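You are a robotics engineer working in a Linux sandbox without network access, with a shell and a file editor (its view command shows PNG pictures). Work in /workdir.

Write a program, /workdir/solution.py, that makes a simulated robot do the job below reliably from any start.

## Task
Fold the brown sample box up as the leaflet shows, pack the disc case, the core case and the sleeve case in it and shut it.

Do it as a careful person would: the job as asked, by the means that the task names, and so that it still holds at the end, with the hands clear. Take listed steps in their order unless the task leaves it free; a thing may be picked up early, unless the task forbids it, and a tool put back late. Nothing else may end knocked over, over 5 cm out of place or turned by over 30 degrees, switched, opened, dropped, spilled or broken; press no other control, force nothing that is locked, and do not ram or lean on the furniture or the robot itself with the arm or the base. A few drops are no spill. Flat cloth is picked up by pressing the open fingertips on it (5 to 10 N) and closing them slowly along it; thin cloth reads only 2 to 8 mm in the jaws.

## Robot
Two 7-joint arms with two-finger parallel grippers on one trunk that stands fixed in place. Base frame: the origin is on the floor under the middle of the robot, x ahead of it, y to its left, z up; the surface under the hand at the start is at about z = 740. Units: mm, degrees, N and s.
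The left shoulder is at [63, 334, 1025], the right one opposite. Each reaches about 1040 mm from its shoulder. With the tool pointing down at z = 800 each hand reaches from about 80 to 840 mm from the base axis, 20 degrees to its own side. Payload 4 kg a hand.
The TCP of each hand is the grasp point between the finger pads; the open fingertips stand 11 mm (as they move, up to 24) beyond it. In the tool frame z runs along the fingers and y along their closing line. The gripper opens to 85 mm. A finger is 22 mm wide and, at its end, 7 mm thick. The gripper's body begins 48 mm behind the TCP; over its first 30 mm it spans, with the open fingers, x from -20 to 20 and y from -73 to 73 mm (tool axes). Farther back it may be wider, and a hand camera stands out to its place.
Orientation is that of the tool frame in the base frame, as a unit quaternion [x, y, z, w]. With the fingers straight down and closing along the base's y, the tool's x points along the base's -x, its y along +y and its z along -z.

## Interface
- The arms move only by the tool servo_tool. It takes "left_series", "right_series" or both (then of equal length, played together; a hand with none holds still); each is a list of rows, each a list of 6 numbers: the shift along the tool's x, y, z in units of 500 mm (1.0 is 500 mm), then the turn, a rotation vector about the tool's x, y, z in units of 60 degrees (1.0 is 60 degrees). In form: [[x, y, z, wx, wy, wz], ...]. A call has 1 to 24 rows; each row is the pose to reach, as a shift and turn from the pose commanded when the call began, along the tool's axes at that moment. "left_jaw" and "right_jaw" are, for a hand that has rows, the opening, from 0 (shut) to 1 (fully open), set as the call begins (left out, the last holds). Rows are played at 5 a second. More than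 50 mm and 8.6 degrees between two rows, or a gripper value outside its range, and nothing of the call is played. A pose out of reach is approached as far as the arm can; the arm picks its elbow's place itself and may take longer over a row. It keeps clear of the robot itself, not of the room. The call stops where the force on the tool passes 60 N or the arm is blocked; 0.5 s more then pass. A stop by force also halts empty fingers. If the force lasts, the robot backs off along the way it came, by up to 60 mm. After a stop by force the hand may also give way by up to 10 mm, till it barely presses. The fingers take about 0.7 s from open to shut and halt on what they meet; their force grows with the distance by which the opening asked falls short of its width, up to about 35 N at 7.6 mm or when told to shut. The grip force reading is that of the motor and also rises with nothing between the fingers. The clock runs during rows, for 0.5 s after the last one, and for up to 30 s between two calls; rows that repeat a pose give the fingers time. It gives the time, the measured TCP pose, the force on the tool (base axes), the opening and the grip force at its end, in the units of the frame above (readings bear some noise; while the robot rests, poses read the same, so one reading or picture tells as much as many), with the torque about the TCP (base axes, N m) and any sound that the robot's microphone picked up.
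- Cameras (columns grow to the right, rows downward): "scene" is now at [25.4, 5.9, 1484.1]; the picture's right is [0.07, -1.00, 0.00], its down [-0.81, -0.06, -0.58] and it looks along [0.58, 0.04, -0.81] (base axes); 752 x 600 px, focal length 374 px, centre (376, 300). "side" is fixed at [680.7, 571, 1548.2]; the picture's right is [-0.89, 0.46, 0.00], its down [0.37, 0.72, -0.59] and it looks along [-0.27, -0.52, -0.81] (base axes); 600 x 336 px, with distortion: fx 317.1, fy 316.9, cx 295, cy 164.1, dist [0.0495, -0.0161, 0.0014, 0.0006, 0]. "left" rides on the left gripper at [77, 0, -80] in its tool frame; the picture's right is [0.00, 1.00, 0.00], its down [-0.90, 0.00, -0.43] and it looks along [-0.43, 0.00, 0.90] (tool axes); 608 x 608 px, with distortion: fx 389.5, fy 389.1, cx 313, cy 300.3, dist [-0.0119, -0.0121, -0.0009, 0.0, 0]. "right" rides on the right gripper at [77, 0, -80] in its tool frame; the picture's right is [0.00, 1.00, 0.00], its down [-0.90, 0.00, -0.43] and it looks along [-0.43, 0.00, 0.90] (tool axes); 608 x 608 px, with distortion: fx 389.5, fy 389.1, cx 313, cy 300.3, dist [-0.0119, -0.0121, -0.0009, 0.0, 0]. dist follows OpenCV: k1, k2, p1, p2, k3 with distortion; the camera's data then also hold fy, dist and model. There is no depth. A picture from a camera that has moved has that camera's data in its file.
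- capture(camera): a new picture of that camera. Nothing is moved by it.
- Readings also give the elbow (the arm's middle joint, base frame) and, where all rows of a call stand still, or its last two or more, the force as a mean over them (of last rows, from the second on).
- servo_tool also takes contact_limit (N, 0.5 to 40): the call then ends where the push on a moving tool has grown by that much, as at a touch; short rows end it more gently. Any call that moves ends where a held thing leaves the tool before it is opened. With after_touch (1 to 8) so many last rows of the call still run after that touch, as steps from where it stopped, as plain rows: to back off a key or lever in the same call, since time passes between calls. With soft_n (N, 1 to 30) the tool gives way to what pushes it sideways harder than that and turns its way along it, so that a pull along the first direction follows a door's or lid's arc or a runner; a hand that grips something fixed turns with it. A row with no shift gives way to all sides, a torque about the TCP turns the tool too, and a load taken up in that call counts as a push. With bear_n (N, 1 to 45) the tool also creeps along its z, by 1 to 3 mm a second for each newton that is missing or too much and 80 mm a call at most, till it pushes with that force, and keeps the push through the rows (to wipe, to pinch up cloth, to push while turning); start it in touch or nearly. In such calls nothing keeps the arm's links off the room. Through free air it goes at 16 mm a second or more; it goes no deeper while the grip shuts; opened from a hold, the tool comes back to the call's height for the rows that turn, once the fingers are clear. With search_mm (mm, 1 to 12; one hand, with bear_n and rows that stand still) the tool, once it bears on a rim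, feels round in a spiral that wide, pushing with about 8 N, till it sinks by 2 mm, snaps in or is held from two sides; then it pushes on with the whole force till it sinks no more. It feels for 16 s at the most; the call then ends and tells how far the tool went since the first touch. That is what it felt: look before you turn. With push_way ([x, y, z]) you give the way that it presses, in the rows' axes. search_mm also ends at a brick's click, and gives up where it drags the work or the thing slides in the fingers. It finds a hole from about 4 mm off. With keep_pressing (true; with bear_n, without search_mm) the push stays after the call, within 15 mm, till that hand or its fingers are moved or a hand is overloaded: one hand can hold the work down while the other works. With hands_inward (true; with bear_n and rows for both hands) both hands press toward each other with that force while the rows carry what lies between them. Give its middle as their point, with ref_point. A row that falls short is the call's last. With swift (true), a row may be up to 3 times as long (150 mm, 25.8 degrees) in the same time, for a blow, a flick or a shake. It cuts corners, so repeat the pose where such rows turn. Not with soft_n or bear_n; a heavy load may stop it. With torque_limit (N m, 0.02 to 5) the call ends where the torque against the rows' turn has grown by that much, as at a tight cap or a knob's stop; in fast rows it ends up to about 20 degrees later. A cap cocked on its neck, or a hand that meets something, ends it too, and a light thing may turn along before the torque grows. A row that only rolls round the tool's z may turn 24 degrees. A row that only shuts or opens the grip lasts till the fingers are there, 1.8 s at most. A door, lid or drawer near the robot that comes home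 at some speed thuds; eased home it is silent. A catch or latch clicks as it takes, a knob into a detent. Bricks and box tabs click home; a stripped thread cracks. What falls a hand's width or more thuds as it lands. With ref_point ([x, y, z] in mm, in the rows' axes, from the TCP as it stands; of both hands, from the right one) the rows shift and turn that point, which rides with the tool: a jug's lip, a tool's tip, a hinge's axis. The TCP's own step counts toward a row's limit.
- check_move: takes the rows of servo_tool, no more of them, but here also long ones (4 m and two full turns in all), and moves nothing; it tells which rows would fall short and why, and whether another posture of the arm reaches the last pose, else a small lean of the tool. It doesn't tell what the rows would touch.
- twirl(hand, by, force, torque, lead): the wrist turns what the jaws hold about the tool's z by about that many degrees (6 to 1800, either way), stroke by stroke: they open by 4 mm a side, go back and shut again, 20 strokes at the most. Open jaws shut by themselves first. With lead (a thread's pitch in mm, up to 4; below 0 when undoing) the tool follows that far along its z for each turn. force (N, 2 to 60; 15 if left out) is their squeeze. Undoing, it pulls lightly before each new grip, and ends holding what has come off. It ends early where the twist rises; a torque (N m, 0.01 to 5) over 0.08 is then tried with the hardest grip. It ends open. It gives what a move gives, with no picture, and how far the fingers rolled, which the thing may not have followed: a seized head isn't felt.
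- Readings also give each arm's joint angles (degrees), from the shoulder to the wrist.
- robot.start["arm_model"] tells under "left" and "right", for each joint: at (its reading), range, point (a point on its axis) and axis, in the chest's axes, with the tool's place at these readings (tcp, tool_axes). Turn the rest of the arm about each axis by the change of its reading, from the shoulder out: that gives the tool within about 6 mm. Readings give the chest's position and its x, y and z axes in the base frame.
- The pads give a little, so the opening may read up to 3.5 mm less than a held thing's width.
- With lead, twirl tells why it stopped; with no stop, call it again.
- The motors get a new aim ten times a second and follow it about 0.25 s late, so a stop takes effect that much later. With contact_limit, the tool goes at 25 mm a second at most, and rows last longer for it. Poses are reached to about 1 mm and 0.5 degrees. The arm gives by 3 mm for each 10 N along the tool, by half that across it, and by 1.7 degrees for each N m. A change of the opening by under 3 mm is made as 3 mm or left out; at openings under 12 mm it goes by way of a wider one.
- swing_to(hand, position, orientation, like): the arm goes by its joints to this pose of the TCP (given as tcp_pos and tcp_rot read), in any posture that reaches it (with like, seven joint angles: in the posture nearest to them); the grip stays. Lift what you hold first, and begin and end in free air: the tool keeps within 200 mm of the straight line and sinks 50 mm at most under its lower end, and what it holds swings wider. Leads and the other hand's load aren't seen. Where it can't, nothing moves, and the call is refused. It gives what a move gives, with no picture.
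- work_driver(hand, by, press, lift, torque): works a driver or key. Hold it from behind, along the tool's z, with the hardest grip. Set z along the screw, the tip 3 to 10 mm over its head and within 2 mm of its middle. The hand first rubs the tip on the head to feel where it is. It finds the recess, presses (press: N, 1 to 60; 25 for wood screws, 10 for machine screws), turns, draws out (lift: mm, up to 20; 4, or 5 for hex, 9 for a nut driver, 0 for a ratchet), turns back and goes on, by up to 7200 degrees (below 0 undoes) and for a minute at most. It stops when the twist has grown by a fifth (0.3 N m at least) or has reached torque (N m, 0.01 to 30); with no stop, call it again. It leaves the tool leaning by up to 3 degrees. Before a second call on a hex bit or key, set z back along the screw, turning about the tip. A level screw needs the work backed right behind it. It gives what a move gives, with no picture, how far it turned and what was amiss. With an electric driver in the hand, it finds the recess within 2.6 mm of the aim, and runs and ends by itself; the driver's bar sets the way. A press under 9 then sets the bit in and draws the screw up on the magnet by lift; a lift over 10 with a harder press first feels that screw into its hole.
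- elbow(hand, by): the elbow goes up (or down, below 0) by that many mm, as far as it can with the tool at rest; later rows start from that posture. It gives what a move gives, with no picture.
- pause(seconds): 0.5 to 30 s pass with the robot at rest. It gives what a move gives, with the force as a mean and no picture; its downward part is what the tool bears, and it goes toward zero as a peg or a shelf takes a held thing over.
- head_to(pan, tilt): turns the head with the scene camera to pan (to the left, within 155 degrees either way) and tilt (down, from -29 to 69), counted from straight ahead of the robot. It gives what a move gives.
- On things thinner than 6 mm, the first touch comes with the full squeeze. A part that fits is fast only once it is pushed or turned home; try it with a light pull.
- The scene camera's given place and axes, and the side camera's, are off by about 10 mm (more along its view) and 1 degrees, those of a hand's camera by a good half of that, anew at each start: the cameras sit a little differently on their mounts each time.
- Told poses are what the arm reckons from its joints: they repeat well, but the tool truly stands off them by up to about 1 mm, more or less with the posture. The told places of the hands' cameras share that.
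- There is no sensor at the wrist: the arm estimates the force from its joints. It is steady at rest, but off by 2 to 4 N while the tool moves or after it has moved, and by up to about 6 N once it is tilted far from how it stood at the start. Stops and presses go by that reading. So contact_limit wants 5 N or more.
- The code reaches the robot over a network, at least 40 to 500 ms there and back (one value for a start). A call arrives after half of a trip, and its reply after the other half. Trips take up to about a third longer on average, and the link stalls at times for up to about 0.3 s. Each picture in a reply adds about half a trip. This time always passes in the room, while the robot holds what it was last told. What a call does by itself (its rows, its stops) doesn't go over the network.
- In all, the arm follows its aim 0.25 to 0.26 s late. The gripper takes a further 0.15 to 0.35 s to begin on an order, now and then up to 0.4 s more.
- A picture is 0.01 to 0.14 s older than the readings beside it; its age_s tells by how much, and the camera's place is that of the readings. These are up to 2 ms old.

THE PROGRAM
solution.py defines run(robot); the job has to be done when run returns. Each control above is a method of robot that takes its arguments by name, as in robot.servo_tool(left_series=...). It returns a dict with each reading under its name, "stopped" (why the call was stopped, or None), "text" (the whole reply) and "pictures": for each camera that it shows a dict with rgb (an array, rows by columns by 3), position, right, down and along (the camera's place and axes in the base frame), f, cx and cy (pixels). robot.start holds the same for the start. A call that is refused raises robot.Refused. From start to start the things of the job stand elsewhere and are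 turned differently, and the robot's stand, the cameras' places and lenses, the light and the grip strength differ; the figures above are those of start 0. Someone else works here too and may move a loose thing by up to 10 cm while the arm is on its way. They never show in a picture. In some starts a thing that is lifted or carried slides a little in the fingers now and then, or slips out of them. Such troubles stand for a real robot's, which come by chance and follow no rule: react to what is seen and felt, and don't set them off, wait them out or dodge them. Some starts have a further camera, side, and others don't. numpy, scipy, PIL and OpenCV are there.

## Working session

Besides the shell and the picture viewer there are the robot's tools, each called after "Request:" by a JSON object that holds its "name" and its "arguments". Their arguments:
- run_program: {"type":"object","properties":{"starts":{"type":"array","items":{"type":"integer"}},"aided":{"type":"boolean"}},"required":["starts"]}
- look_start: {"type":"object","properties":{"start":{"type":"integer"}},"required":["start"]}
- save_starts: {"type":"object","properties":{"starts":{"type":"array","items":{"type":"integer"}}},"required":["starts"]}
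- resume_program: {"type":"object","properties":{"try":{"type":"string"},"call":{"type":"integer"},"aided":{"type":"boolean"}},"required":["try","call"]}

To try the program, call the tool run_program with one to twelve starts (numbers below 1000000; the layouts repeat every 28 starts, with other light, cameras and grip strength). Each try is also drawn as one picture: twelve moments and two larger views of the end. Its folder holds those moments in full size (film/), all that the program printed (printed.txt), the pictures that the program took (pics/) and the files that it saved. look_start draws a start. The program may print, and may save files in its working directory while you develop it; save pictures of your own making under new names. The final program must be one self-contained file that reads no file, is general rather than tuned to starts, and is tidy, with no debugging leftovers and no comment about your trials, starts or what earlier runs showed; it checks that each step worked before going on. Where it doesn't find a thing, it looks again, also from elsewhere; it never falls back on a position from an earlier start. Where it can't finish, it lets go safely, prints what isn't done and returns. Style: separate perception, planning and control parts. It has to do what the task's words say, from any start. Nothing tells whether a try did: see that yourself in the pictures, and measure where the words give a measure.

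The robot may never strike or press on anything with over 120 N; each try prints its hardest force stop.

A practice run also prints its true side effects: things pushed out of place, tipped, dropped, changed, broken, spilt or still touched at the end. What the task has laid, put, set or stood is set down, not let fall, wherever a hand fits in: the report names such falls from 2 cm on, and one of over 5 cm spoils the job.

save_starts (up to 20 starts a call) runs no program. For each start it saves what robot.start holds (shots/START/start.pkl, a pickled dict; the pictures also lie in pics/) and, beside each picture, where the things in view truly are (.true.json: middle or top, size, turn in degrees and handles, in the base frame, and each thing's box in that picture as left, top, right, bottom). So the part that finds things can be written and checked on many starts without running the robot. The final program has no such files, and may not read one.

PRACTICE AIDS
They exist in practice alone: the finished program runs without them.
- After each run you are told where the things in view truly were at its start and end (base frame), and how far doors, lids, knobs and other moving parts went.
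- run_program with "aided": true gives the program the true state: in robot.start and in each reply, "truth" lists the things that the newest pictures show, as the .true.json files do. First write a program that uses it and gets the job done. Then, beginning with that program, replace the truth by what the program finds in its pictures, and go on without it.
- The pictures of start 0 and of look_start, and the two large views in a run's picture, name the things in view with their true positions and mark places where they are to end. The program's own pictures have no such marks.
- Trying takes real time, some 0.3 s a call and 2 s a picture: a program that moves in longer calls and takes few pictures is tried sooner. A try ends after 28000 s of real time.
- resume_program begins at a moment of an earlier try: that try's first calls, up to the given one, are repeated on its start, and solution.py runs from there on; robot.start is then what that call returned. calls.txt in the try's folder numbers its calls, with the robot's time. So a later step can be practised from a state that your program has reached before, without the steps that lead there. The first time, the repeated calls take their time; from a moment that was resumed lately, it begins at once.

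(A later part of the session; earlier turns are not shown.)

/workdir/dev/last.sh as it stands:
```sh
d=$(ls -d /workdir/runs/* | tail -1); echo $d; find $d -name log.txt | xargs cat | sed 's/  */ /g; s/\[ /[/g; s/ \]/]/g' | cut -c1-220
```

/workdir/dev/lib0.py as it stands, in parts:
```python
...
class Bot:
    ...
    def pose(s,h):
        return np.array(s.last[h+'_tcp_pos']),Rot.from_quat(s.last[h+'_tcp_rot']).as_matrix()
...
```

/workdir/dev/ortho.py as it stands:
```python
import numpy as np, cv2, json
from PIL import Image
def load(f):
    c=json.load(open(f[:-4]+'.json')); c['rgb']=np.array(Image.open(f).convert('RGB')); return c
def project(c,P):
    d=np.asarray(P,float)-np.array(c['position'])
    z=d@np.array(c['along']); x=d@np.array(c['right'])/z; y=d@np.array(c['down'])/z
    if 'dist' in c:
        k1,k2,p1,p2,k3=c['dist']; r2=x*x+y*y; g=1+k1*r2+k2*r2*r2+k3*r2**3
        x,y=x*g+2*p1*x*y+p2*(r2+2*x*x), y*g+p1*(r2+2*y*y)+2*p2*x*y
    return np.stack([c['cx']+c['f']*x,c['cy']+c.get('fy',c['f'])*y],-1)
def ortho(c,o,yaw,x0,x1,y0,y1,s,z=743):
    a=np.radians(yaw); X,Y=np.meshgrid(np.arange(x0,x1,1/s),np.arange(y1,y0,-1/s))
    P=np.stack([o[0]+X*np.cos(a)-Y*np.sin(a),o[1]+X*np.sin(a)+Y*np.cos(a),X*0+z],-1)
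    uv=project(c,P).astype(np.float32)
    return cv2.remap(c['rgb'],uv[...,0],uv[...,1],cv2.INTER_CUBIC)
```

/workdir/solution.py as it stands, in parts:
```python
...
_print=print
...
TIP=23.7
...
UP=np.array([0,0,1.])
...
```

```bash
cd /workdir
python3 - <<'E'
import sys; sys.path.insert(0,'dev')
from ortho import *
ims=[]
for s in range(28):
    c=load(f'shots/{s}/pics/000_scene.png')
    im=ortho(c,[0,0],-90,-520,520,100,900,0.26,740).copy()
    for x in range(200,900,100): cv2.line(im,(0,int((900-x)*.26)),(8,int((900-x)*.26)),(255,0,0),1)
    cv2.circle(im,(int(520*.26),int((900-450)*.26)),int(150*.26),(255,0,0),1)
    cv2.circle(im,(int(520*.26),int((900-450)*.26)),int(215*.26),(255,255,0),1)
    cv2.putText(im,str(s),(5,20),0,.6,(255,0,255),2); ims.append(im)
Image.fromarray(np.vstack([np.hstack(ims[i*7:i*7+7]) for i in range(4)])).save('/tmp/a.png')
E
```

```text
(no output)
```

View /tmp/a.png

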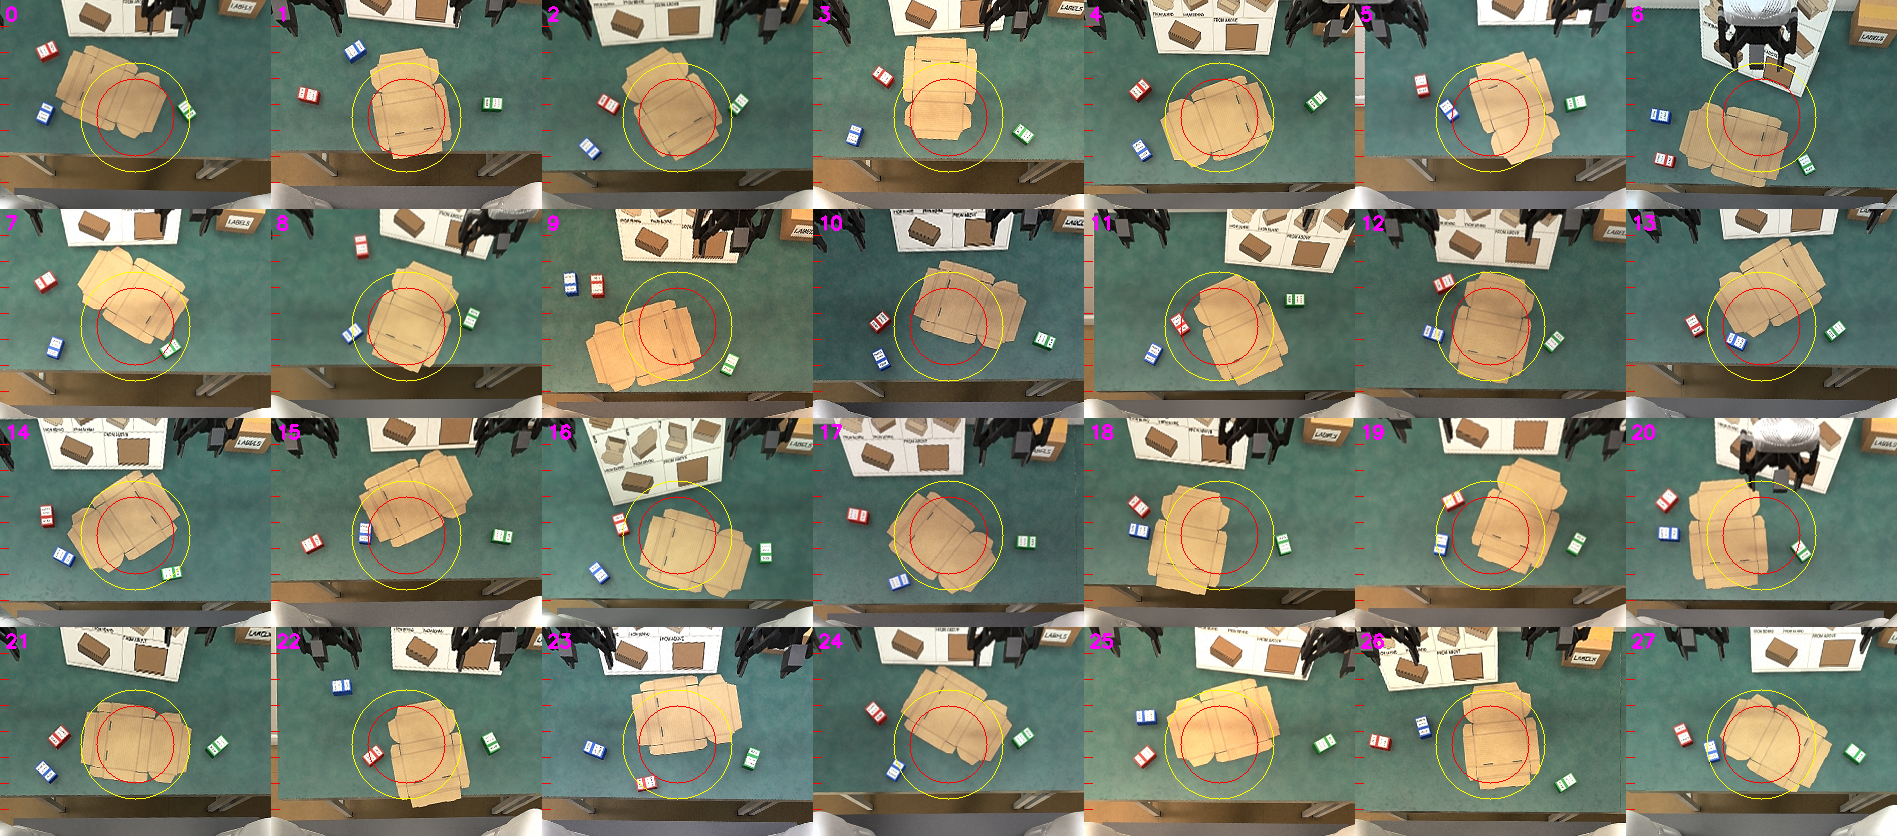

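```bash
cd /workdir
cat > dev/lib2.py <<'E'
import numpy as np, cv2, json, pickle
from scipy.spatial.transform import Rotation as Rot
from scipy.spatial import cKDTree
np.set_printoptions(precision=1,suppress=True,linewidth=160)
H=('left','right'); UP=np.array([0,0,1.]); TIP=23.7
LOG=open('log.txt','w'); _print=print
def print(*a): _print(*a,file=LOG,flush=True)
def unit(v):
    v=np.asarray(v,float); return v/np.linalg.norm(v)
def frame(z,x):
    z=unit(z); x=np.asarray(x,float); x=unit(x-z*(x@z)); return np.column_stack([x,np.cross(z,x),z])
def rot(axis,deg): return Rot.from_rotvec(unit(axis)*deg,degrees=True).as_matrix()
def T(p,R=np.eye(3)):
    M=np.eye(4); M[:3,:3]=R; M[:3,3]=p; return M
sh=T
inv=np.linalg.inv
def rv(R): return Rot.from_matrix(R).as_rotvec(degrees=True)
def sind(a): return np.sin(np.radians(a))
def cosd(a): return np.cos(np.radians(a))
def wrap(a): return (a+180)%360-180
def az(a): return np.array([cosd(a),sind(a),0])
def lerp(A,B,t):
    return T(A[:3,3]+(B[:3,3]-A[:3,3])*t, A[:3,:3]@Rot.from_rotvec(rv(A[:3,:3].T@B[:3,:3])*t,degrees=True).as_matrix())
def tilt_of(R):
    z=-R[:,2]; a=np.cross(UP,z); n=np.linalg.norm(a)
    return a/n*np.degrees(np.arctan2(n,z[2])) if n>1e-9 else np.zeros(3)
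def att(cam,lean=0,toward=0):
    "tool attitude: camera side at azimuth cam, wrist leaning by lean toward azimuth toward"
    return rot(np.cross(UP,az(toward)),lean)@frame(-UP,az(cam))
def tipat(p,R,off=(0,0,TIP)): return T(np.array(p,float)-R@np.array(off,float),R)
def lookpose(target,along,dist,xhint):
    along=unit(along); R=frame(along,xhint)@rot([0,1,0],25.5)
    return T(np.array(target)-along*dist-R@np.array([77,0,-80.]),R)
BASE={'left':np.array([60,330.]),'right':np.array([60,-330.])}
def bearing(h,M):
    d=(M@[0,0,-310,1])[:2]-BASE[h]; return np.degrees(np.arctan2(d[1],d[0]))
def heading(M):
    x=Rot.from_rotvec(-tilt_of(M[:3,:3]),degrees=True).apply(M[:3,0]); return np.degrees(np.arctan2(x[1],x[0]))
def jaw_tip(w):
    "how far the tips stand beyond the TCP at opening w"
    return TIP-57.15+np.sqrt(57.15**2-(w/2-6.0)**2) if w>12 else TIP
def hand_points(w):
    P=[]; t=jaw_tip(w)
    def box(x0,x1,y0,y1,z0,z1):
        g=np.stack(np.meshgrid(*[np.linspace(a,b,max(2,int(abs(b-a)/6)+1)) for a,b in ((x0,x1),(y0,y1),(z0,z1))]),-1).reshape(-1,3); P.append(g)
    def cyl(r,z0,z1):
        for z in np.arange(z0,z1+1,7): P.append(np.array([[r*cosd(a),r*sind(a),z] for a in range(0,360,10)]))
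    for s in (1,-1):
        box(-11,11,s*w/2,s*(w/2+6.5),t-37,t); box(-8,8,s*w/2,s*(w/2+13),t-40,t-6)
        a=np.array([w/2+30,t-50]); c=np.array([63+w/85*10,-62-w/85*14])
        for k in np.linspace(0,1,9):
            y,z=a+(c-a)*k; box(-14,14,s*(y-8),s*y,z-3,z+3)
            y,z=np.array([w/2+14,t-40])*(1-k)+a*k; box(-14,14,s*(y-4),s*y,z,z+1)
            y,z=np.array([w/2+6,t-44])*(1-k)+np.array([13,-78])*k; box(-20,20,s*(y-6),s*(y+6),z-3,z+3)
    box(-20,20,-43,43,-95,-60); box(-20,20,-20,20,-60,-48); cyl(38,-140,-80); cyl(46,-350,-140)
    box(-58,-38,-16,16,-112,-72); box(62,96,-17,17,-100,-66); box(40,85,-46,46,-170,-138)
    return np.vstack(P)
_HP={}
def cloud(M,w):
    k=round(w)
    if k not in _HP: _HP[k]=hand_points(k)
    return _HP[k]@M[:3,:3].T+M[:3,3]
def gap(A,wa,B,wb): return cKDTree(cloud(A,wa)).query(cloud(B,wb)[::2],distance_upper_bound=60)[0].min()
class Bot:
    def __init__(s,robot):
        s.r=robot; s.last=robot.start; s.cmd={h:s.meas(h) for h in H}; s.jaw={h:s.last[h+'_opening'] for h in H}
    def meas(s,h):
        return T(s.last[h+'_tcp_pos'],Rot.from_quat(s.last[h+'_tcp_rot']).as_matrix())
    def force(s,h): return np.array(s.last[h+'_contact_force'])
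    def play(s,rows,jaw={},**kw):
        n=len(list(rows.values())[0]); s.jaw.update(jaw)
        g=min(gap(rows.get('left',[s.cmd['left']]*n)[i],s.jaw['left'],rows.get('right',[s.cmd['right']]*n)[i],s.jaw['right']) for i in sorted({*range(0,n,4),n-1}))
        if g<10: print('!! hand gap %.0f'%g,'t',s.last['time'])
        for i in range(0,n,24):
            a={}
            for h,L in rows.items():
                I=inv(s.cmd[h]); a[h+'_series']=[list((I@M)[:3,3]/500)+list(rv((I@M)[:3,:3])/60) for M in L[i:i+24]]
                if h in jaw and i==0: a[h+'_jaw']=float(np.clip(jaw[h]/85,0,1))
            s.last=s.r.servo_tool(**a,**kw)
            for h,L in rows.items(): s.cmd[h]=L[i:i+24][-1]
            for l in s.last['text'].split('\n'):
                if 'reach' in l or 'sound' in l or 'heard' in l or 'click' in l: print('!!',s.last['time'],l[:200])
            for h in H:
                if s.last['stopped'] or h+' hand out of reach' in s.last['text']: s.cmd[h]=s.meas(h)
            if s.last['stopped']:
                if 'contact_limit' not in kw: print('STOPPED',s.last['stopped'])
                break
        return s.last
    def move(s,step=40,ang=8,jaw={},hold=0,opts={},**paths):
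        paths={h:([p] if isinstance(p,np.ndarray) else list(p)) for h,p in paths.items()}
        cur={h:s.cmd[h] for h in paths}; rows={h:[] for h in paths}
        for k in range(len(list(paths.values())[0])):
            n=1
            for h in paths:
                A,B=cur[h],paths[h][k]
                n=max(n,int(np.ceil(np.linalg.norm(A[:3,3]-B[:3,3])/step)),int(np.ceil(np.linalg.norm(rv(A[:3,:3].T@B[:3,:3]))/ang)))
            for h in paths:
                rows[h]+=[lerp(cur[h],paths[h][k],(i+1)/n) for i in range(n)]; cur[h]=paths[h][k]
        for h in paths: rows[h]+=[rows[h][-1]]*hold
        return s.play(rows,jaw,**opts)
    def go(s,h,P,jaw=None,**k): return s.move(**{h:P},jaw={} if jaw is None else {h:jaw},**k)
    def travel(s,h,M,z=860,jaw=None):
        "up, across while turning the wrist the way its joint allows, and down"
        A=s.cmd[h]; q7=s.last[h+'_joint angles'][6]*(-1 if h=='left' else 1)
        a0=heading(A); r0=a0-bearing(h,A); r0=q7+wrap(r0-q7)
        r1=wrap(heading(M)-bearing(h,M)); d=r1-r0+bearing(h,M)-bearing(h,A)
        A2=A.copy(); A2[2,3]=max(z,A[2,3]) if A[2,3]<z else A[2,3]; M2=M.copy(); M2[2,3]=max(z,M[2,3])
        t0,t1=tilt_of(A[:3,:3]),tilt_of(M[:3,:3]); n=int(abs(d)/7+np.linalg.norm(t1-t0)/7)+1
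        P=[A2] if A2[2,3]>A[2,3]+1 else []
        P+=[T(A2[:3,3]+(M2-A2)[:3,3]*k,Rot.from_rotvec(t0+(t1-t0)*k,degrees=True).as_matrix()@frame(-UP,az(a0+d*k))) for k in np.arange(1,n+1)/n]
        if M2[2,3]>M[2,3]+1: P.append(M)
        return s.go(h,P,jaw)
    def do(s,name,**kw):
        r=getattr(s.r,name)(**kw)
        if 'left_tcp_pos' in r: s.last=r
        return r
    def rep(s,h,tag='',B=None,q=False):
        M=s.meas(h); B=np.eye(4) if B is None else B; I=inv(B)
        e=np.linalg.norm(rv(M[:3,:3]@s.cmd[h][:3,:3].T))
        print(tag,h[0],s.last['time'],'tip',(I@M@sh([0,0,TIP]))[:3,3],'err',I[:3,:3]@(M-s.cmd[h])[:3,3],'R%.1f'%e if e>1 else '','F',I[:3,:3]@s.force(h),s.last[h+'_opening'] or '',np.round(s.last[h+'_joint angles']).astype(int) if q else '')
    def truth(s,cams=('scene',),show=True,tag=''):
        th={}
        for c in cams:
            r=s.r.capture(camera=c)
            for t in r['truth']: th[t['name'].replace('brown sample box','').strip() or 'box']=t
        if show: print('  T',tag,' '.join('%s=%.0f'%(ABBR[k],th[k]['now']) for k in ABBR if k in th and abs(th[k]['now'])>0.7), [th['box'][k] for k in ('centre','yaw','tilt')] if 'box' in th else None)
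        return th
ABBR={'right side':'RS','left side':'LS','right front ear':'RF','left front ear':'LF','right back ear':'RB','left back ear':'LB','front wall':'FW','wall top':'TOP','inner wall':'IN','back wall':'BW','lid':'LID','lid flap':'FLAP','right lid wing':'RW','left lid wing':'LW'}
def boxframe(t): return T([t['centre'][0],t['centre'][1],740],rot([0,0,1],t['yaw']))
def finger(B,o,out,u,w,lean=0,face='x-'):
    out=unit(out); z=-(sind(lean)*out+cosd(lean)*UP); n=-cosd(lean)*out+sind(lean)*UP
    x={'x-':-n,'x+':n,'y+':np.cross(n,z),'y-':np.cross(z,n)}[face]
    half=11 if face[0]=='x' else 6.3
    return B@tipat(np.array([o[0],o[1],0])+u*out+w*UP-half*n,frame(z,x))
def arcpt(a,r): return r*cosd(a)+1.5*sind(a), 1.5+r*sind(a)-1.5*cosd(a)
E
cat > dev/e5.py <<'E'
def flip(b,h,B,o,out,L,name,tops,face='x-',lean=0):
    F=lambda u,w,t=0: finger(B,o,out,u,w,t,face)
    mv=lambda P,**k: b.go(h,P,**k)
    b.travel(h,F(L+5,30),jaw=0); mv(F(L+5,-.5),step=5)
    r0=L-8.5
    mv(F(r0,-.5),step=3,hold=1); b.rep(h,'in',B,1)
    mv([F(r0*cosd(a)+2.5*sind(a),-.5+r0*sind(a)+a/18) for a in range(5,60,5)],step=3,hold=1); b.rep(h,'up',B); th=b.truth()
    mv([F(L+6,r0*sind(55)+6)],step=6); th=b.truth()
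    if th[name]['now']<8: mv(F(L+6,70)); return False
    mv([F(L+6,2)],step=8)
    def P(a):
        u,w=arcpt(a,L)
        if a<90: return F(u,max(w-11,1.5))
        u,w=arcpt(a,L-11)
        return F(u,w)
    lo=20
    for top,dwell in tops:
        mv([P(a) for a in list(range(lo,top,10))+[top]],step=5,hold=2)
        if dwell: b.do('pause',seconds=dwell)
        b.rep(h,'top %d %d'%(top,dwell),B); b.truth()
        mv([P(a) for a in range(top,39,-10)],step=6,hold=1); b.truth(); lo=40
    mv(F(L+6,70)); return True
def run(robot):
    b=Bot(robot)
    th=b.truth(); B=boxframe(th['box'])
    L=lambda x,y,z: B@tipat([x,y,z],att(180,20,240))
    b.travel('left',L(-50,-30,20),jaw=0); b.go('left',L(-50,-30,-10),step=4,hold=2); b.rep('left','press',B,1)
    tops=[(90,0),(90,10),(120,0),(120,0),(120,10),(140,0),(152,0)]
    if not flip(b,'right',B,[101.5,0],[1,0,0],41.5,'right side',tops,face='x+'):
        flip(b,'right',B,[101.5,0],[1,0,0],41.5,'right side',tops,face='y+')
    b.travel('right',B@tipat([120,175,100],att(180)))
    b.travel('left',L(-40,140,20)); b.go('left',L(-40,140,-10),step=4,hold=2)
    flip(b,'right',B,[97,175],[1,0,0],32,'right lid wing',[(90,0),(140,0),(160,0),(175,0)],face='x+')
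    b.travel('right',T([450,-300,900],att(0)))
    D=lambda x,y,z,a=0: B@T([x,y,z+11],att(90+a))
    b.travel('left',D(-30,50,30),jaw=85)
    b.go('left',D(-30,50,-1),step=4,hold=2); b.rep('left','press',B,1)
    b.go('left',D(-30,10,-1),step=4,hold=2); b.rep('left','drag',B); b.truth()
    b.go('left',D(-30,10,-1,30),ang=3,hold=2); b.rep('left','turn',B); b.truth()
    b.go('left',D(-30,10,40,30))
E
cat dev/lib2.py dev/e5.py > solution.py
```

```text
(no output)
```

Request:
{"name": "run_program", "arguments": {"starts": [21], "aided": true}}

```text
start 21: the program ran to its end; ended at 94 s after 40 calls; force stops 0; side effects: none; picture: runs/015_start21/film.png
truly, at the start (base frame, mm): brown sample box middle [445.0, 47.0, 741.0], turned 173.0 degrees; disc case middle [332.0, 331.0, 750.0], turned -46.0 degrees; brown sample box inside top [445.0, 45.0, 743.0], turned 173.0 degrees; core case middle [461.0, 282.0, 750.0], turned -136.0 degrees; sleeve case middle [422.0, -301.0, 750.0], turned -139.0 degrees; brown sample box left lid wing middle [535.0, -128.0, 741.0], turned to 0.0 degrees (shut 90.0, open 0.0); brown sample box left back ear middle [556.0, -50.0, 741.0], turned to 0.0 degrees (shut 90.0, open 0.0); brown sample box lid middle [425.0, -111.0, 741.0], turned to -0.0 degrees (shut 90.0, open 0.0); brown sample box lid flap middle [415.0, -183.0, 741.0], turned to 0.0 degrees (shut 90.0, open 0.0); brown sample box back wall middle [435.0, -35.0, 741.0], turned to -0.0 degrees (shut 90.0, open 0.0); brown sample box inner wall middle [462.0, 175.0, 741.0], turned to 0.0 degrees (shut 90.0, open 0.0); brown sample box left side middle [566.0, 31.0, 741.0], turned to 0.0 degrees (shut 90.0, open 0.0); brown sample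 box wall top middle [459.0, 152.0, 741.0], turned to -0.0 degrees (shut 90.0, open 0.0); brown sample box front wall middle [456.0, 128.0, 741.0], turned to -0.0 degrees (shut 90.0, open 0.0); brown sample box left front ear middle [577.0, 114.0, 741.0], turned to -0.0 degrees (shut 90.0, open 0.0); brown sample box right lid wing middle [313.0, -99.0, 741.0], turned to 0.0 degrees (shut 90.0, open 0.0)
truly, at the end (base frame, mm): brown sample box middle [448.0, 45.0, 741.0], turned 173.0 degrees; disc case middle [332.0, 331.0, 750.0], turned -46.0 degrees; brown sample box inside top [448.0, 43.0, 743.0], turned 173.0 degrees; core case middle [461.0, 282.0, 750.0], turned -136.0 degrees; sleeve case middle [422.0, -301.0, 750.0], turned -139.0 degrees; brown sample box back wall middle [438.0, -36.0, 742.0], turned to 0.0 degrees (shut 90.0, open 0.0); brown sample box front wall middle [458.0, 127.0, 742.0], turned to 0.0 degrees (shut 90.0, open 0.0); brown sample box left side middle [569.0, 30.0, 742.0], turned to 0.1 degrees (shut 90.0, open 0.0); brown sample box wall top middle [461.0, 151.0, 742.0], turned to -0.0 degrees (shut 90.0, open 0.0); brown sample box left back ear middle [559.0, -50.0, 742.0], turned to 0.0 degrees (shut 90.0, open 0.0); brown sample box left front ear middle [579.0, 114.0, 742.0], turned to 0.0 degrees (shut 90.0, open 0.0); brown sample box inner wall middle [463.0, 174.0, 742.0], turned to -0.0 degrees (shut 90.0, open 0.0); brown sample box right side middle [327.0, 60.0, 742.0], turned to 0.0 degrees (shut 90.0, open 0.0); brown sample box lid middle [429.0, -113.0, 742.0], turned to 0.0 degrees (shut 90.0, open 0.0); brown sample box right back ear middle [317.0, -21.0, 742.0], turned to 0.0 degrees (shut 90.0, open 0.0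); brown sample box right front ear middle [337.0, 143.0, 742.0], turned to 0.0 degrees (shut 90.0, open 0.0)
truly, parts that move: brown sample box left lid wing turns from 90 (shut) to 0 (open) degrees: 0 at the start, 0 to 0.3 on the way, 0.3 at the end; brown sample box left back ear turns from 90 (shut) to 0 (open) degrees: 0 at the start, 0 to 0 on the way, 0 at the end; brown sample box lid turns from 90 (shut) to 0 (open) degrees: -0 at the start, -0 to 0.1 on the way, 0 at the end; brown sample box lid flap turns from 90 (shut) to 0 (open) degrees: 0 at the start, 0 to 0.1 on the way, 0.1 at the end; brown sample box back wall turns from 90 (shut) to 0 (open) degrees: -0 at the start, -0.1 to 0.1 on the way, 0 at the end; brown sample box inner wall turns from 90 (shut) to 0 (open) degrees: 0 at the start, 0 to 0 on the way, -0 at the end; brown sample box left side turns from 90 (shut) to 0 (open) degrees: 0 at the start, 0 to 0.1 on the way, 0.1 at the end; brown sample box wall top turns from 90 (shut) to 0 (open) degrees: -0 at the start, -0 to -0 on the way, -0 at the end
```

```bash
/workdir/dev/last.sh
```

```text
/workdir/runs/015_start21
 T [[445.0, 47.0, 741.0], 173.0, 0]
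press l 11.7 tip [-49.2 -29.7 4.2] err [0.8 0.3 14.2] F [7.5 -4.8 27.7] [10 52 -15 88 -10 48 -5]
in r 23.8 tip [152.8 -0.1 -0.1] err [7.1 -0.2 0.4] F [10.5 1.1 5.] [61 43 4 103 -5 34 -61]
up r 28.7 tip [133.9 -0.5 30.] err [0.5 -0.5 0.4] F [0.4 -0.3 -1.1] 
 T [[446.0, 46.0, 741.0], 173.0, 0]
 T [[446.0, 46.0, 741.0], 173.0, 0]
in r 41.6 tip [146.2 -0.7 -0.2] err [5.3 -0.7 0.3] F [7.9 0.2 3.] [48 44 -16 102 18 36 8]
up r 46.5 tip [128.6 0.1 29.9] err [-0.1 0.2 0.3] F [0.3 0.5 -1.2] 
 T [[447.0, 45.0, 741.0], 173.0, 0]
 T [[447.0, 45.0, 741.0], 173.0, 0]
in r 66.3 tip [138.7 175.4 0.1] err [6.9 0.5 0.6] F [11.4 -0.6 5.5] [44 34 1 131 -3 16 -46]
up r 69.6 tip [123.7 174.5 21.9] err [0.2 -0.4 0.1] F [0.1 -0.6 -0.5] 
 T RW=1 [[447.0, 44.0, 742.0], 173.0, 0]
 T RW=1 [[447.0, 44.0, 742.0], 173.0, 0]
press l 84.4 tip [-29.3 50.3 -10.5] err [0.7 0.3 3.2] F [1.5 -1.2 6.] 85.7 [27 52 -22 88 25 44 38]
drag l 88.0 tip [-29.6 13.5 -10.2] err [0.4 3.4 3.5] F [1.1 3.8 4.7] 85.1 
 T [[448.0, 45.0, 741.0], 173.0, 0]
turn l 91.9 tip [-30.6 11.3 -10.2] err [-0.6 1.3 3.5] F [0. -0.2 4.8] 85.1 
 T [[448.0, 45.0, 741.0], 173.0, 0]
```

```bash
cd /workdir; ls; ls dev runs; cat dev/lib2.py
```

```text
dev
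pics
runs
shots
solution.py
start0
dev:
e1.py
e2.py
e3.py
e4.py
e5.py
e6.py
last.sh
lib0.py
lib1.py
lib2.py
mont.py
ortho.py

runs:
003_start16
004_start16
005_start26
006_start26
007_start26
008_start26
009_start26
010_start26
011_start26
012_start26
013_start26
014_start26
015_start21
import numpy as np, cv2, json, pickle
from scipy.spatial.transform import Rotation as Rot
from scipy.spatial import cKDTree
np.set_printoptions(precision=1,suppress=True,linewidth=160)
H=('left','right'); UP=np.array([0,0,1.]); TIP=23.7
LOG=open('log.txt','w'); _print=print
def print(*a): _print(*a,file=LOG,flush=True)
def unit(v):
    v=np.asarray(v,float); return v/np.linalg.norm(v)
def frame(z,x):
    z=unit(z); x=np.asarray(x,float); x=unit(x-z*(x@z)); return np.column_stack([x,np.cross(z,x),z])
def rot(axis,deg): return Rot.from_rotvec(unit(axis)*deg,degrees=True).as_matrix()
def T(p,R=np.eye(3)):
    M=np.eye(4); M[:3,:3]=R; M[:3,3]=p; return M
sh=T
inv=np.linalg.inv
def rv(R): return Rot.from_matrix(R).as_rotvec(degrees=True)
def sind(a): return np.sin(np.radians(a))
def cosd(a): return np.cos(np.radians(a))
def wrap(a): return (a+180)%360-180
def az(a): return np.array([cosd(a),sind(a),0])
def lerp(A,B,t):
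    return T(A[:3,3]+(B[:3,3]-A[:3,3])*t, A[:3,:3]@Rot.from_rotvec(rv(A[:3,:3].T@B[:3,:3])*t,degrees=True).as_matrix())
def tilt_of(R):
    z=-R[:,2]; a=np.cross(UP,z); n=np.linalg.norm(a)
    return a/n*np.degrees(np.arctan2(n,z[2])) if n>1e-9 else np.zeros(3)
def att(cam,lean=0,toward=0):
    "tool attitude: camera side at azimuth cam, wrist leaning by lean toward azimuth toward"
    return rot(np.cross(UP,az(toward)),lean)@frame(-UP,az(cam))
def tipat(p,R,off=(0,0,TIP)): return T(np.array(p,float)-R@np.array(off,float),R)
def lookpose(target,along,dist,xhint):
    along=unit(along); R=frame(along,xhint)@rot([0,1,0],25.5)
    return T(np.array(target)-along*dist-R@np.array([77,0,-80.]),R)
BASE={'left':np.array([60,330.]),'right':np.array([60,-330.])}
def bearing(h,M):
    d=(M@[0,0,-310,1])[:2]-BASE[h]; return np.degrees(np.arctan2(d[1],d[0]))
def heading(M):
    x=Rot.from_rotvec(-tilt_of(M[:3,:3]),degrees=True).apply(M[:3,0]); return np.degrees(np.arctan2(x[1],x[0]))
def jaw_tip(w):
    "how far the tips stand beyond the TCP at opening w"
    return TIP-57.15+np.sqrt(57.15**2-(w/2-6.0)**2) if w>12 else TIP
def hand_points(w):
    P=[]; t=jaw_tip(w)
    def box(x0,x1,y0,y1,z0,z1):
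        g=np.stack(np.meshgrid(*[np.linspace(a,b,max(2,int(abs(b-a)/6)+1)) for a,b in ((x0,x1),(y0,y1),(z0,z1))]),-1).reshape(-1,3); P.append(g)
    def cyl(r,z0,z1):
        for z in np.arange(z0,z1+1,7): P.append(np.array([[r*cosd(a),r*sind(a),z] for a in range(0,360,10)]))
    for s in (1,-1):
        box(-11,11,s*w/2,s*(w/2+6.5),t-37,t); box(-8,8,s*w/2,s*(w/2+13),t-40,t-6)
        a=np.array([w/2+30,t-50]); c=np.array([63+w/85*10,-62-w/85*14])
        for k in np.linspace(0,1,9):
            y,z=a+(c-a)*k; box(-14,14,s*(y-8),s*y,z-3,z+3)
            y,z=np.array([w/2+14,t-40])*(1-k)+a*k; box(-14,14,s*(y-4),s*y,z,z+1)
            y,z=np.array([w/2+6,t-44])*(1-k)+np.array([13,-78])*k; box(-20,20,s*(y-6),s*(y+6),z-3,z+3)
    box(-20,20,-43,43,-95,-60); box(-20,20,-20,20,-60,-48); cyl(38,-140,-80); cyl(46,-350,-140)
    box(-58,-38,-16,16,-112,-72); box(62,96,-17,17,-100,-66); box(40,85,-46,46,-170,-138)
    return np.vstack(P)
_HP={}
def cloud(M,w):
    k=round(w)
    if k not in _HP: _HP[k]=hand_points(k)
    return _HP[k]@M[:3,:3].T+M[:3,3]
def gap(A,wa,B,wb): return cKDTree(cloud(A,wa)).query(cloud(B,wb)[::2],distance_upper_bound=60)[0].min()
class Bot:
    def __init__(s,robot):
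        s.r=robot; s.last=robot.start; s.cmd={h:s.meas(h) for h in H}; s.jaw={h:s.last[h+'_opening'] for h in H}
    def meas(s,h):
        return T(s.last[h+'_tcp_pos'],Rot.from_quat(s.last[h+'_tcp_rot']).as_matrix())
    def force(s,h): return np.array(s.last[h+'_contact_force'])
    def play(s,rows,jaw={},**kw):
        n=len(list(rows.values())[0]); s.jaw.update(jaw)
        g=min(gap(rows.get('left',[s.cmd['left']]*n)[i],s.jaw['left'],rows.get('right',[s.cmd['right']]*n)[i],s.jaw['right']) for i in sorted({*range(0,n,4),n-1}))
        if g<10: print('!! hand gap %.0f'%g,'t',s.last['time'])
        for i in range(0,n,24):
            a={}
            for h,L in rows.items():
                I=inv(s.cmd[h]); a[h+'_series']=[list((I@M)[:3,3]/500)+list(rv((I@M)[:3,:3])/60) for M in L[i:i+24]]
                if h in jaw and i==0: a[h+'_jaw']=float(np.clip(jaw[h]/85,0,1))
            s.last=s.r.servo_tool(**a,**kw)
            for h,L in rows.items(): s.cmd[h]=L[i:i+24][-1]
            for l in s.last['text'].split('\n'):
                if 'reach' in l or 'sound' in l or 'heard' in l or 'click' in l: print('!!',s.last['time'],l[:200])
            for h in H:
                if s.last['stopped'] or h+' hand out of reach' in s.last['text']: s.cmd[h]=s.meas(h)
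            if s.last['stopped']:
                if 'contact_limit' not in kw: print('STOPPED',s.last['stopped'])
                break
        return s.last
    def move(s,step=40,ang=8,jaw={},hold=0,opts={},**paths):
        paths={h:([p] if isinstance(p,np.ndarray) else list(p)) for h,p in paths.items()}
        cur={h:s.cmd[h] for h in paths}; rows={h:[] for h in paths}
        for k in range(len(list(paths.values())[0])):
            n=1
            for h in paths:
                A,B=cur[h],paths[h][k]
                n=max(n,int(np.ceil(np.linalg.norm(A[:3,3]-B[:3,3])/step)),int(np.ceil(np.linalg.norm(rv(A[:3,:3].T@B[:3,:3]))/ang)))
            for h in paths:
                rows[h]+=[lerp(cur[h],paths[h][k],(i+1)/n) for i in range(n)]; cur[h]=paths[h][k]
        for h in paths: rows[h]+=[rows[h][-1]]*hold
        return s.play(rows,jaw,**opts)
    def go(s,h,P,jaw=None,**k): return s.move(**{h:P},jaw={} if jaw is None else {h:jaw},**k)
    def travel(s,h,M,z=860,jaw=None):
        "up, across while turning the wrist the way its joint allows, and down"
        A=s.cmd[h]; q7=s.last[h+'_joint angles'][6]*(-1 if h=='left' else 1)
        a0=heading(A); r0=a0-bearing(h,A); r0=q7+wrap(r0-q7)
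        r1=wrap(heading(M)-bearing(h,M)); d=r1-r0+bearing(h,M)-bearing(h,A)
        A2=A.copy(); A2[2,3]=max(z,A[2,3]) if A[2,3]<z else A[2,3]; M2=M.copy(); M2[2,3]=max(z,M[2,3])
        t0,t1=tilt_of(A[:3,:3]),tilt_of(M[:3,:3]); n=int(abs(d)/7+np.linalg.norm(t1-t0)/7)+1
        P=[A2] if A2[2,3]>A[2,3]+1 else []
        P+=[T(A2[:3,3]+(M2-A2)[:3,3]*k,Rot.from_rotvec(t0+(t1-t0)*k,degrees=True).as_matrix()@frame(-UP,az(a0+d*k))) for k in np.arange(1,n+1)/n]
        if M2[2,3]>M[2,3]+1: P.append(M)
        return s.go(h,P,jaw)
    def do(s,name,**kw):
        r=getattr(s.r,name)(**kw)
        if 'left_tcp_pos' in r: s.last=r
        return r
    def rep(s,h,tag='',B=None,q=False):
        M=s.meas(h); B=np.eye(4) if B is None else B; I=inv(B)
        e=np.linalg.norm(rv(M[:3,:3]@s.cmd[h][:3,:3].T))
        print(tag,h[0],s.last['time'],'tip',(I@M@sh([0,0,TIP]))[:3,3],'err',I[:3,:3]@(M-s.cmd[h])[:3,3],'R%.1f'%e if e>1 else '','F',I[:3,:3]@s.force(h),s.last[h+'_opening'] or '',np.round(s.last[h+'_joint angles']).astype(int) if q else '')
    def truth(s,cams=('scene',),show=True,tag=''):
        th={}
        for c in cams:
            r=s.r.capture(camera=c)
            for t in r['truth']: th[t['name'].replace('brown sample box','').strip() or 'box']=t
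        if show: print('  T',tag,' '.join('%s=%.0f'%(ABBR[k],th[k]['now']) for k in ABBR if k in th and abs(th[k]['now'])>0.7), [th['box'][k] for k in ('centre','yaw','tilt')] if 'box' in th else None)
        return th
ABBR={'right side':'RS','left side':'LS','right front ear':'RF','left front ear':'LF','right back ear':'RB','left back ear':'LB','front wall':'FW','wall top':'TOP','inner wall':'IN','back wall':'BW','lid':'LID','lid flap':'FLAP','right lid wing':'RW','left lid wing':'LW'}
def boxframe(t): return T([t['centre'][0],t['centre'][1],740],rot([0,0,1],t['yaw']))
def finger(B,o,out,u,w,lean=0,face='x-'):
    out=unit(out); z=-(sind(lean)*out+cosd(lean)*UP); n=-cosd(lean)*out+sind(lean)*UP
    x={'x-':-n,'x+':n,'y+':np.cross(n,z),'y-':np.cross(z,n)}[face]
    half=11 if face[0]=='x' else 6.3
    return B@tipat(np.array([o[0],o[1],0])+u*out+w*UP-half*n,frame(z,x))
def arcpt(a,r): return r*cosd(a)+1.5*sind(a), 1.5+r*sind(a)-1.5*cosd(a)
```

```bash
cd /workdir; cat dev/e5.py; cat dev/last.sh; cat dev/ortho.py dev/mont.py
```

```text
def flip(b,h,B,o,out,L,name,tops,face='x-',lean=0):
    F=lambda u,w,t=0: finger(B,o,out,u,w,t,face)
    mv=lambda P,**k: b.go(h,P,**k)
    b.travel(h,F(L+5,30),jaw=0); mv(F(L+5,-.5),step=5)
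    r0=L-8.5
    mv(F(r0,-.5),step=3,hold=1); b.rep(h,'in',B,1)
    mv([F(r0*cosd(a)+2.5*sind(a),-.5+r0*sind(a)+a/18) for a in range(5,60,5)],step=3,hold=1); b.rep(h,'up',B); th=b.truth()
    mv([F(L+6,r0*sind(55)+6)],step=6); th=b.truth()
    if th[name]['now']<8: mv(F(L+6,70)); return False
    mv([F(L+6,2)],step=8)
    def P(a):
        u,w=arcpt(a,L)
        if a<90: return F(u,max(w-11,1.5))
        u,w=arcpt(a,L-11)
        return F(u,w)
    lo=20
    for top,dwell in tops:
        mv([P(a) for a in list(range(lo,top,10))+[top]],step=5,hold=2)
        if dwell: b.do('pause',seconds=dwell)
        b.rep(h,'top %d %d'%(top,dwell),B); b.truth()
        mv([P(a) for a in range(top,39,-10)],step=6,hold=1); b.truth(); lo=40
    mv(F(L+6,70)); return True
def run(robot):
    b=Bot(robot)
    th=b.truth(); B=boxframe(th['box'])
    L=lambda x,y,z: B@tipat([x,y,z],att(180,20,240))
    b.travel('left',L(-50,-30,20),jaw=0); b.go('left',L(-50,-30,-10),step=4,hold=2); b.rep('left','press',B,1)
    tops=[(90,0),(90,10),(120,0),(120,0),(120,10),(140,0),(152,0)]
    if not flip(b,'right',B,[101.5,0],[1,0,0],41.5,'right side',tops,face='x+'):
        flip(b,'right',B,[101.5,0],[1,0,0],41.5,'right side',tops,face='y+')
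    b.travel('right',B@tipat([120,175,100],att(180)))
    b.travel('left',L(-40,140,20)); b.go('left',L(-40,140,-10),step=4,hold=2)
    flip(b,'right',B,[97,175],[1,0,0],32,'right lid wing',[(90,0),(140,0),(160,0),(175,0)],face='x+')
    b.travel('right',T([450,-300,900],att(0)))
    D=lambda x,y,z,a=0: B@T([x,y,z+11],att(90+a))
    b.travel('left',D(-30,50,30),jaw=85)
    b.go('left',D(-30,50,-1),step=4,hold=2); b.rep('left','press',B,1)
    b.go('left',D(-30,10,-1),step=4,hold=2); b.rep('left','drag',B); b.truth()
    b.go('left',D(-30,10,-1,30),ang=3,hold=2); b.rep('left','turn',B); b.truth()
    b.go('left',D(-30,10,40,30))
d=$(ls -d /workdir/runs/* | tail -1); echo $d; find $d -name log.txt | xargs cat | sed 's/  */ /g; s/\[ /[/g; s/ \]/]/g' | cut -c1-220
import numpy as np, cv2, json
from PIL import Image
def load(f):
    c=json.load(open(f[:-4]+'.json')); c['rgb']=np.array(Image.open(f).convert('RGB')); return c
def project(c,P):
    d=np.asarray(P,float)-np.array(c['position'])
    z=d@np.array(c['along']); x=d@np.array(c['right'])/z; y=d@np.array(c['down'])/z
    if 'dist' in c:
        k1,k2,p1,p2,k3=c['dist']; r2=x*x+y*y; g=1+k1*r2+k2*r2*r2+k3*r2**3
        x,y=x*g+2*p1*x*y+p2*(r2+2*x*x), y*g+p1*(r2+2*y*y)+2*p2*x*y
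    return np.stack([c['cx']+c['f']*x,c['cy']+c.get('fy',c['f'])*y],-1)
def ortho(c,o,yaw,x0,x1,y0,y1,s,z=743):
    a=np.radians(yaw); X,Y=np.meshgrid(np.arange(x0,x1,1/s),np.arange(y1,y0,-1/s))
    P=np.stack([o[0]+X*np.cos(a)-Y*np.sin(a),o[1]+X*np.sin(a)+Y*np.cos(a),X*0+z],-1)
    uv=project(c,P).astype(np.float32)
    return cv2.remap(c['rgb'],uv[...,0],uv[...,1],cv2.INTER_CUBIC)
import sys,glob
from PIL import Image
def mont(fs,out,cols=3,size=None,rot=0,crop=None):
    ims=[Image.open(f).convert('RGB') for f in fs]
    if rot: ims=[i.rotate(rot) for i in ims]
    if crop: ims=[i.crop(crop) for i in ims]
    if size: ims=[i.resize((size,int(size*i.height/i.width)),Image.LANCZOS) for i in ims]
    w=max(i.width for i in ims); h=max(i.height for i in ims)
    W=Image.new('RGB',(w*cols,h*((len(ims)+cols-1)//cols)))
    for k,i in enumerate(ims): W.paste(i,((k%cols)*w,(k//cols)*h))
    W.save(out)
```

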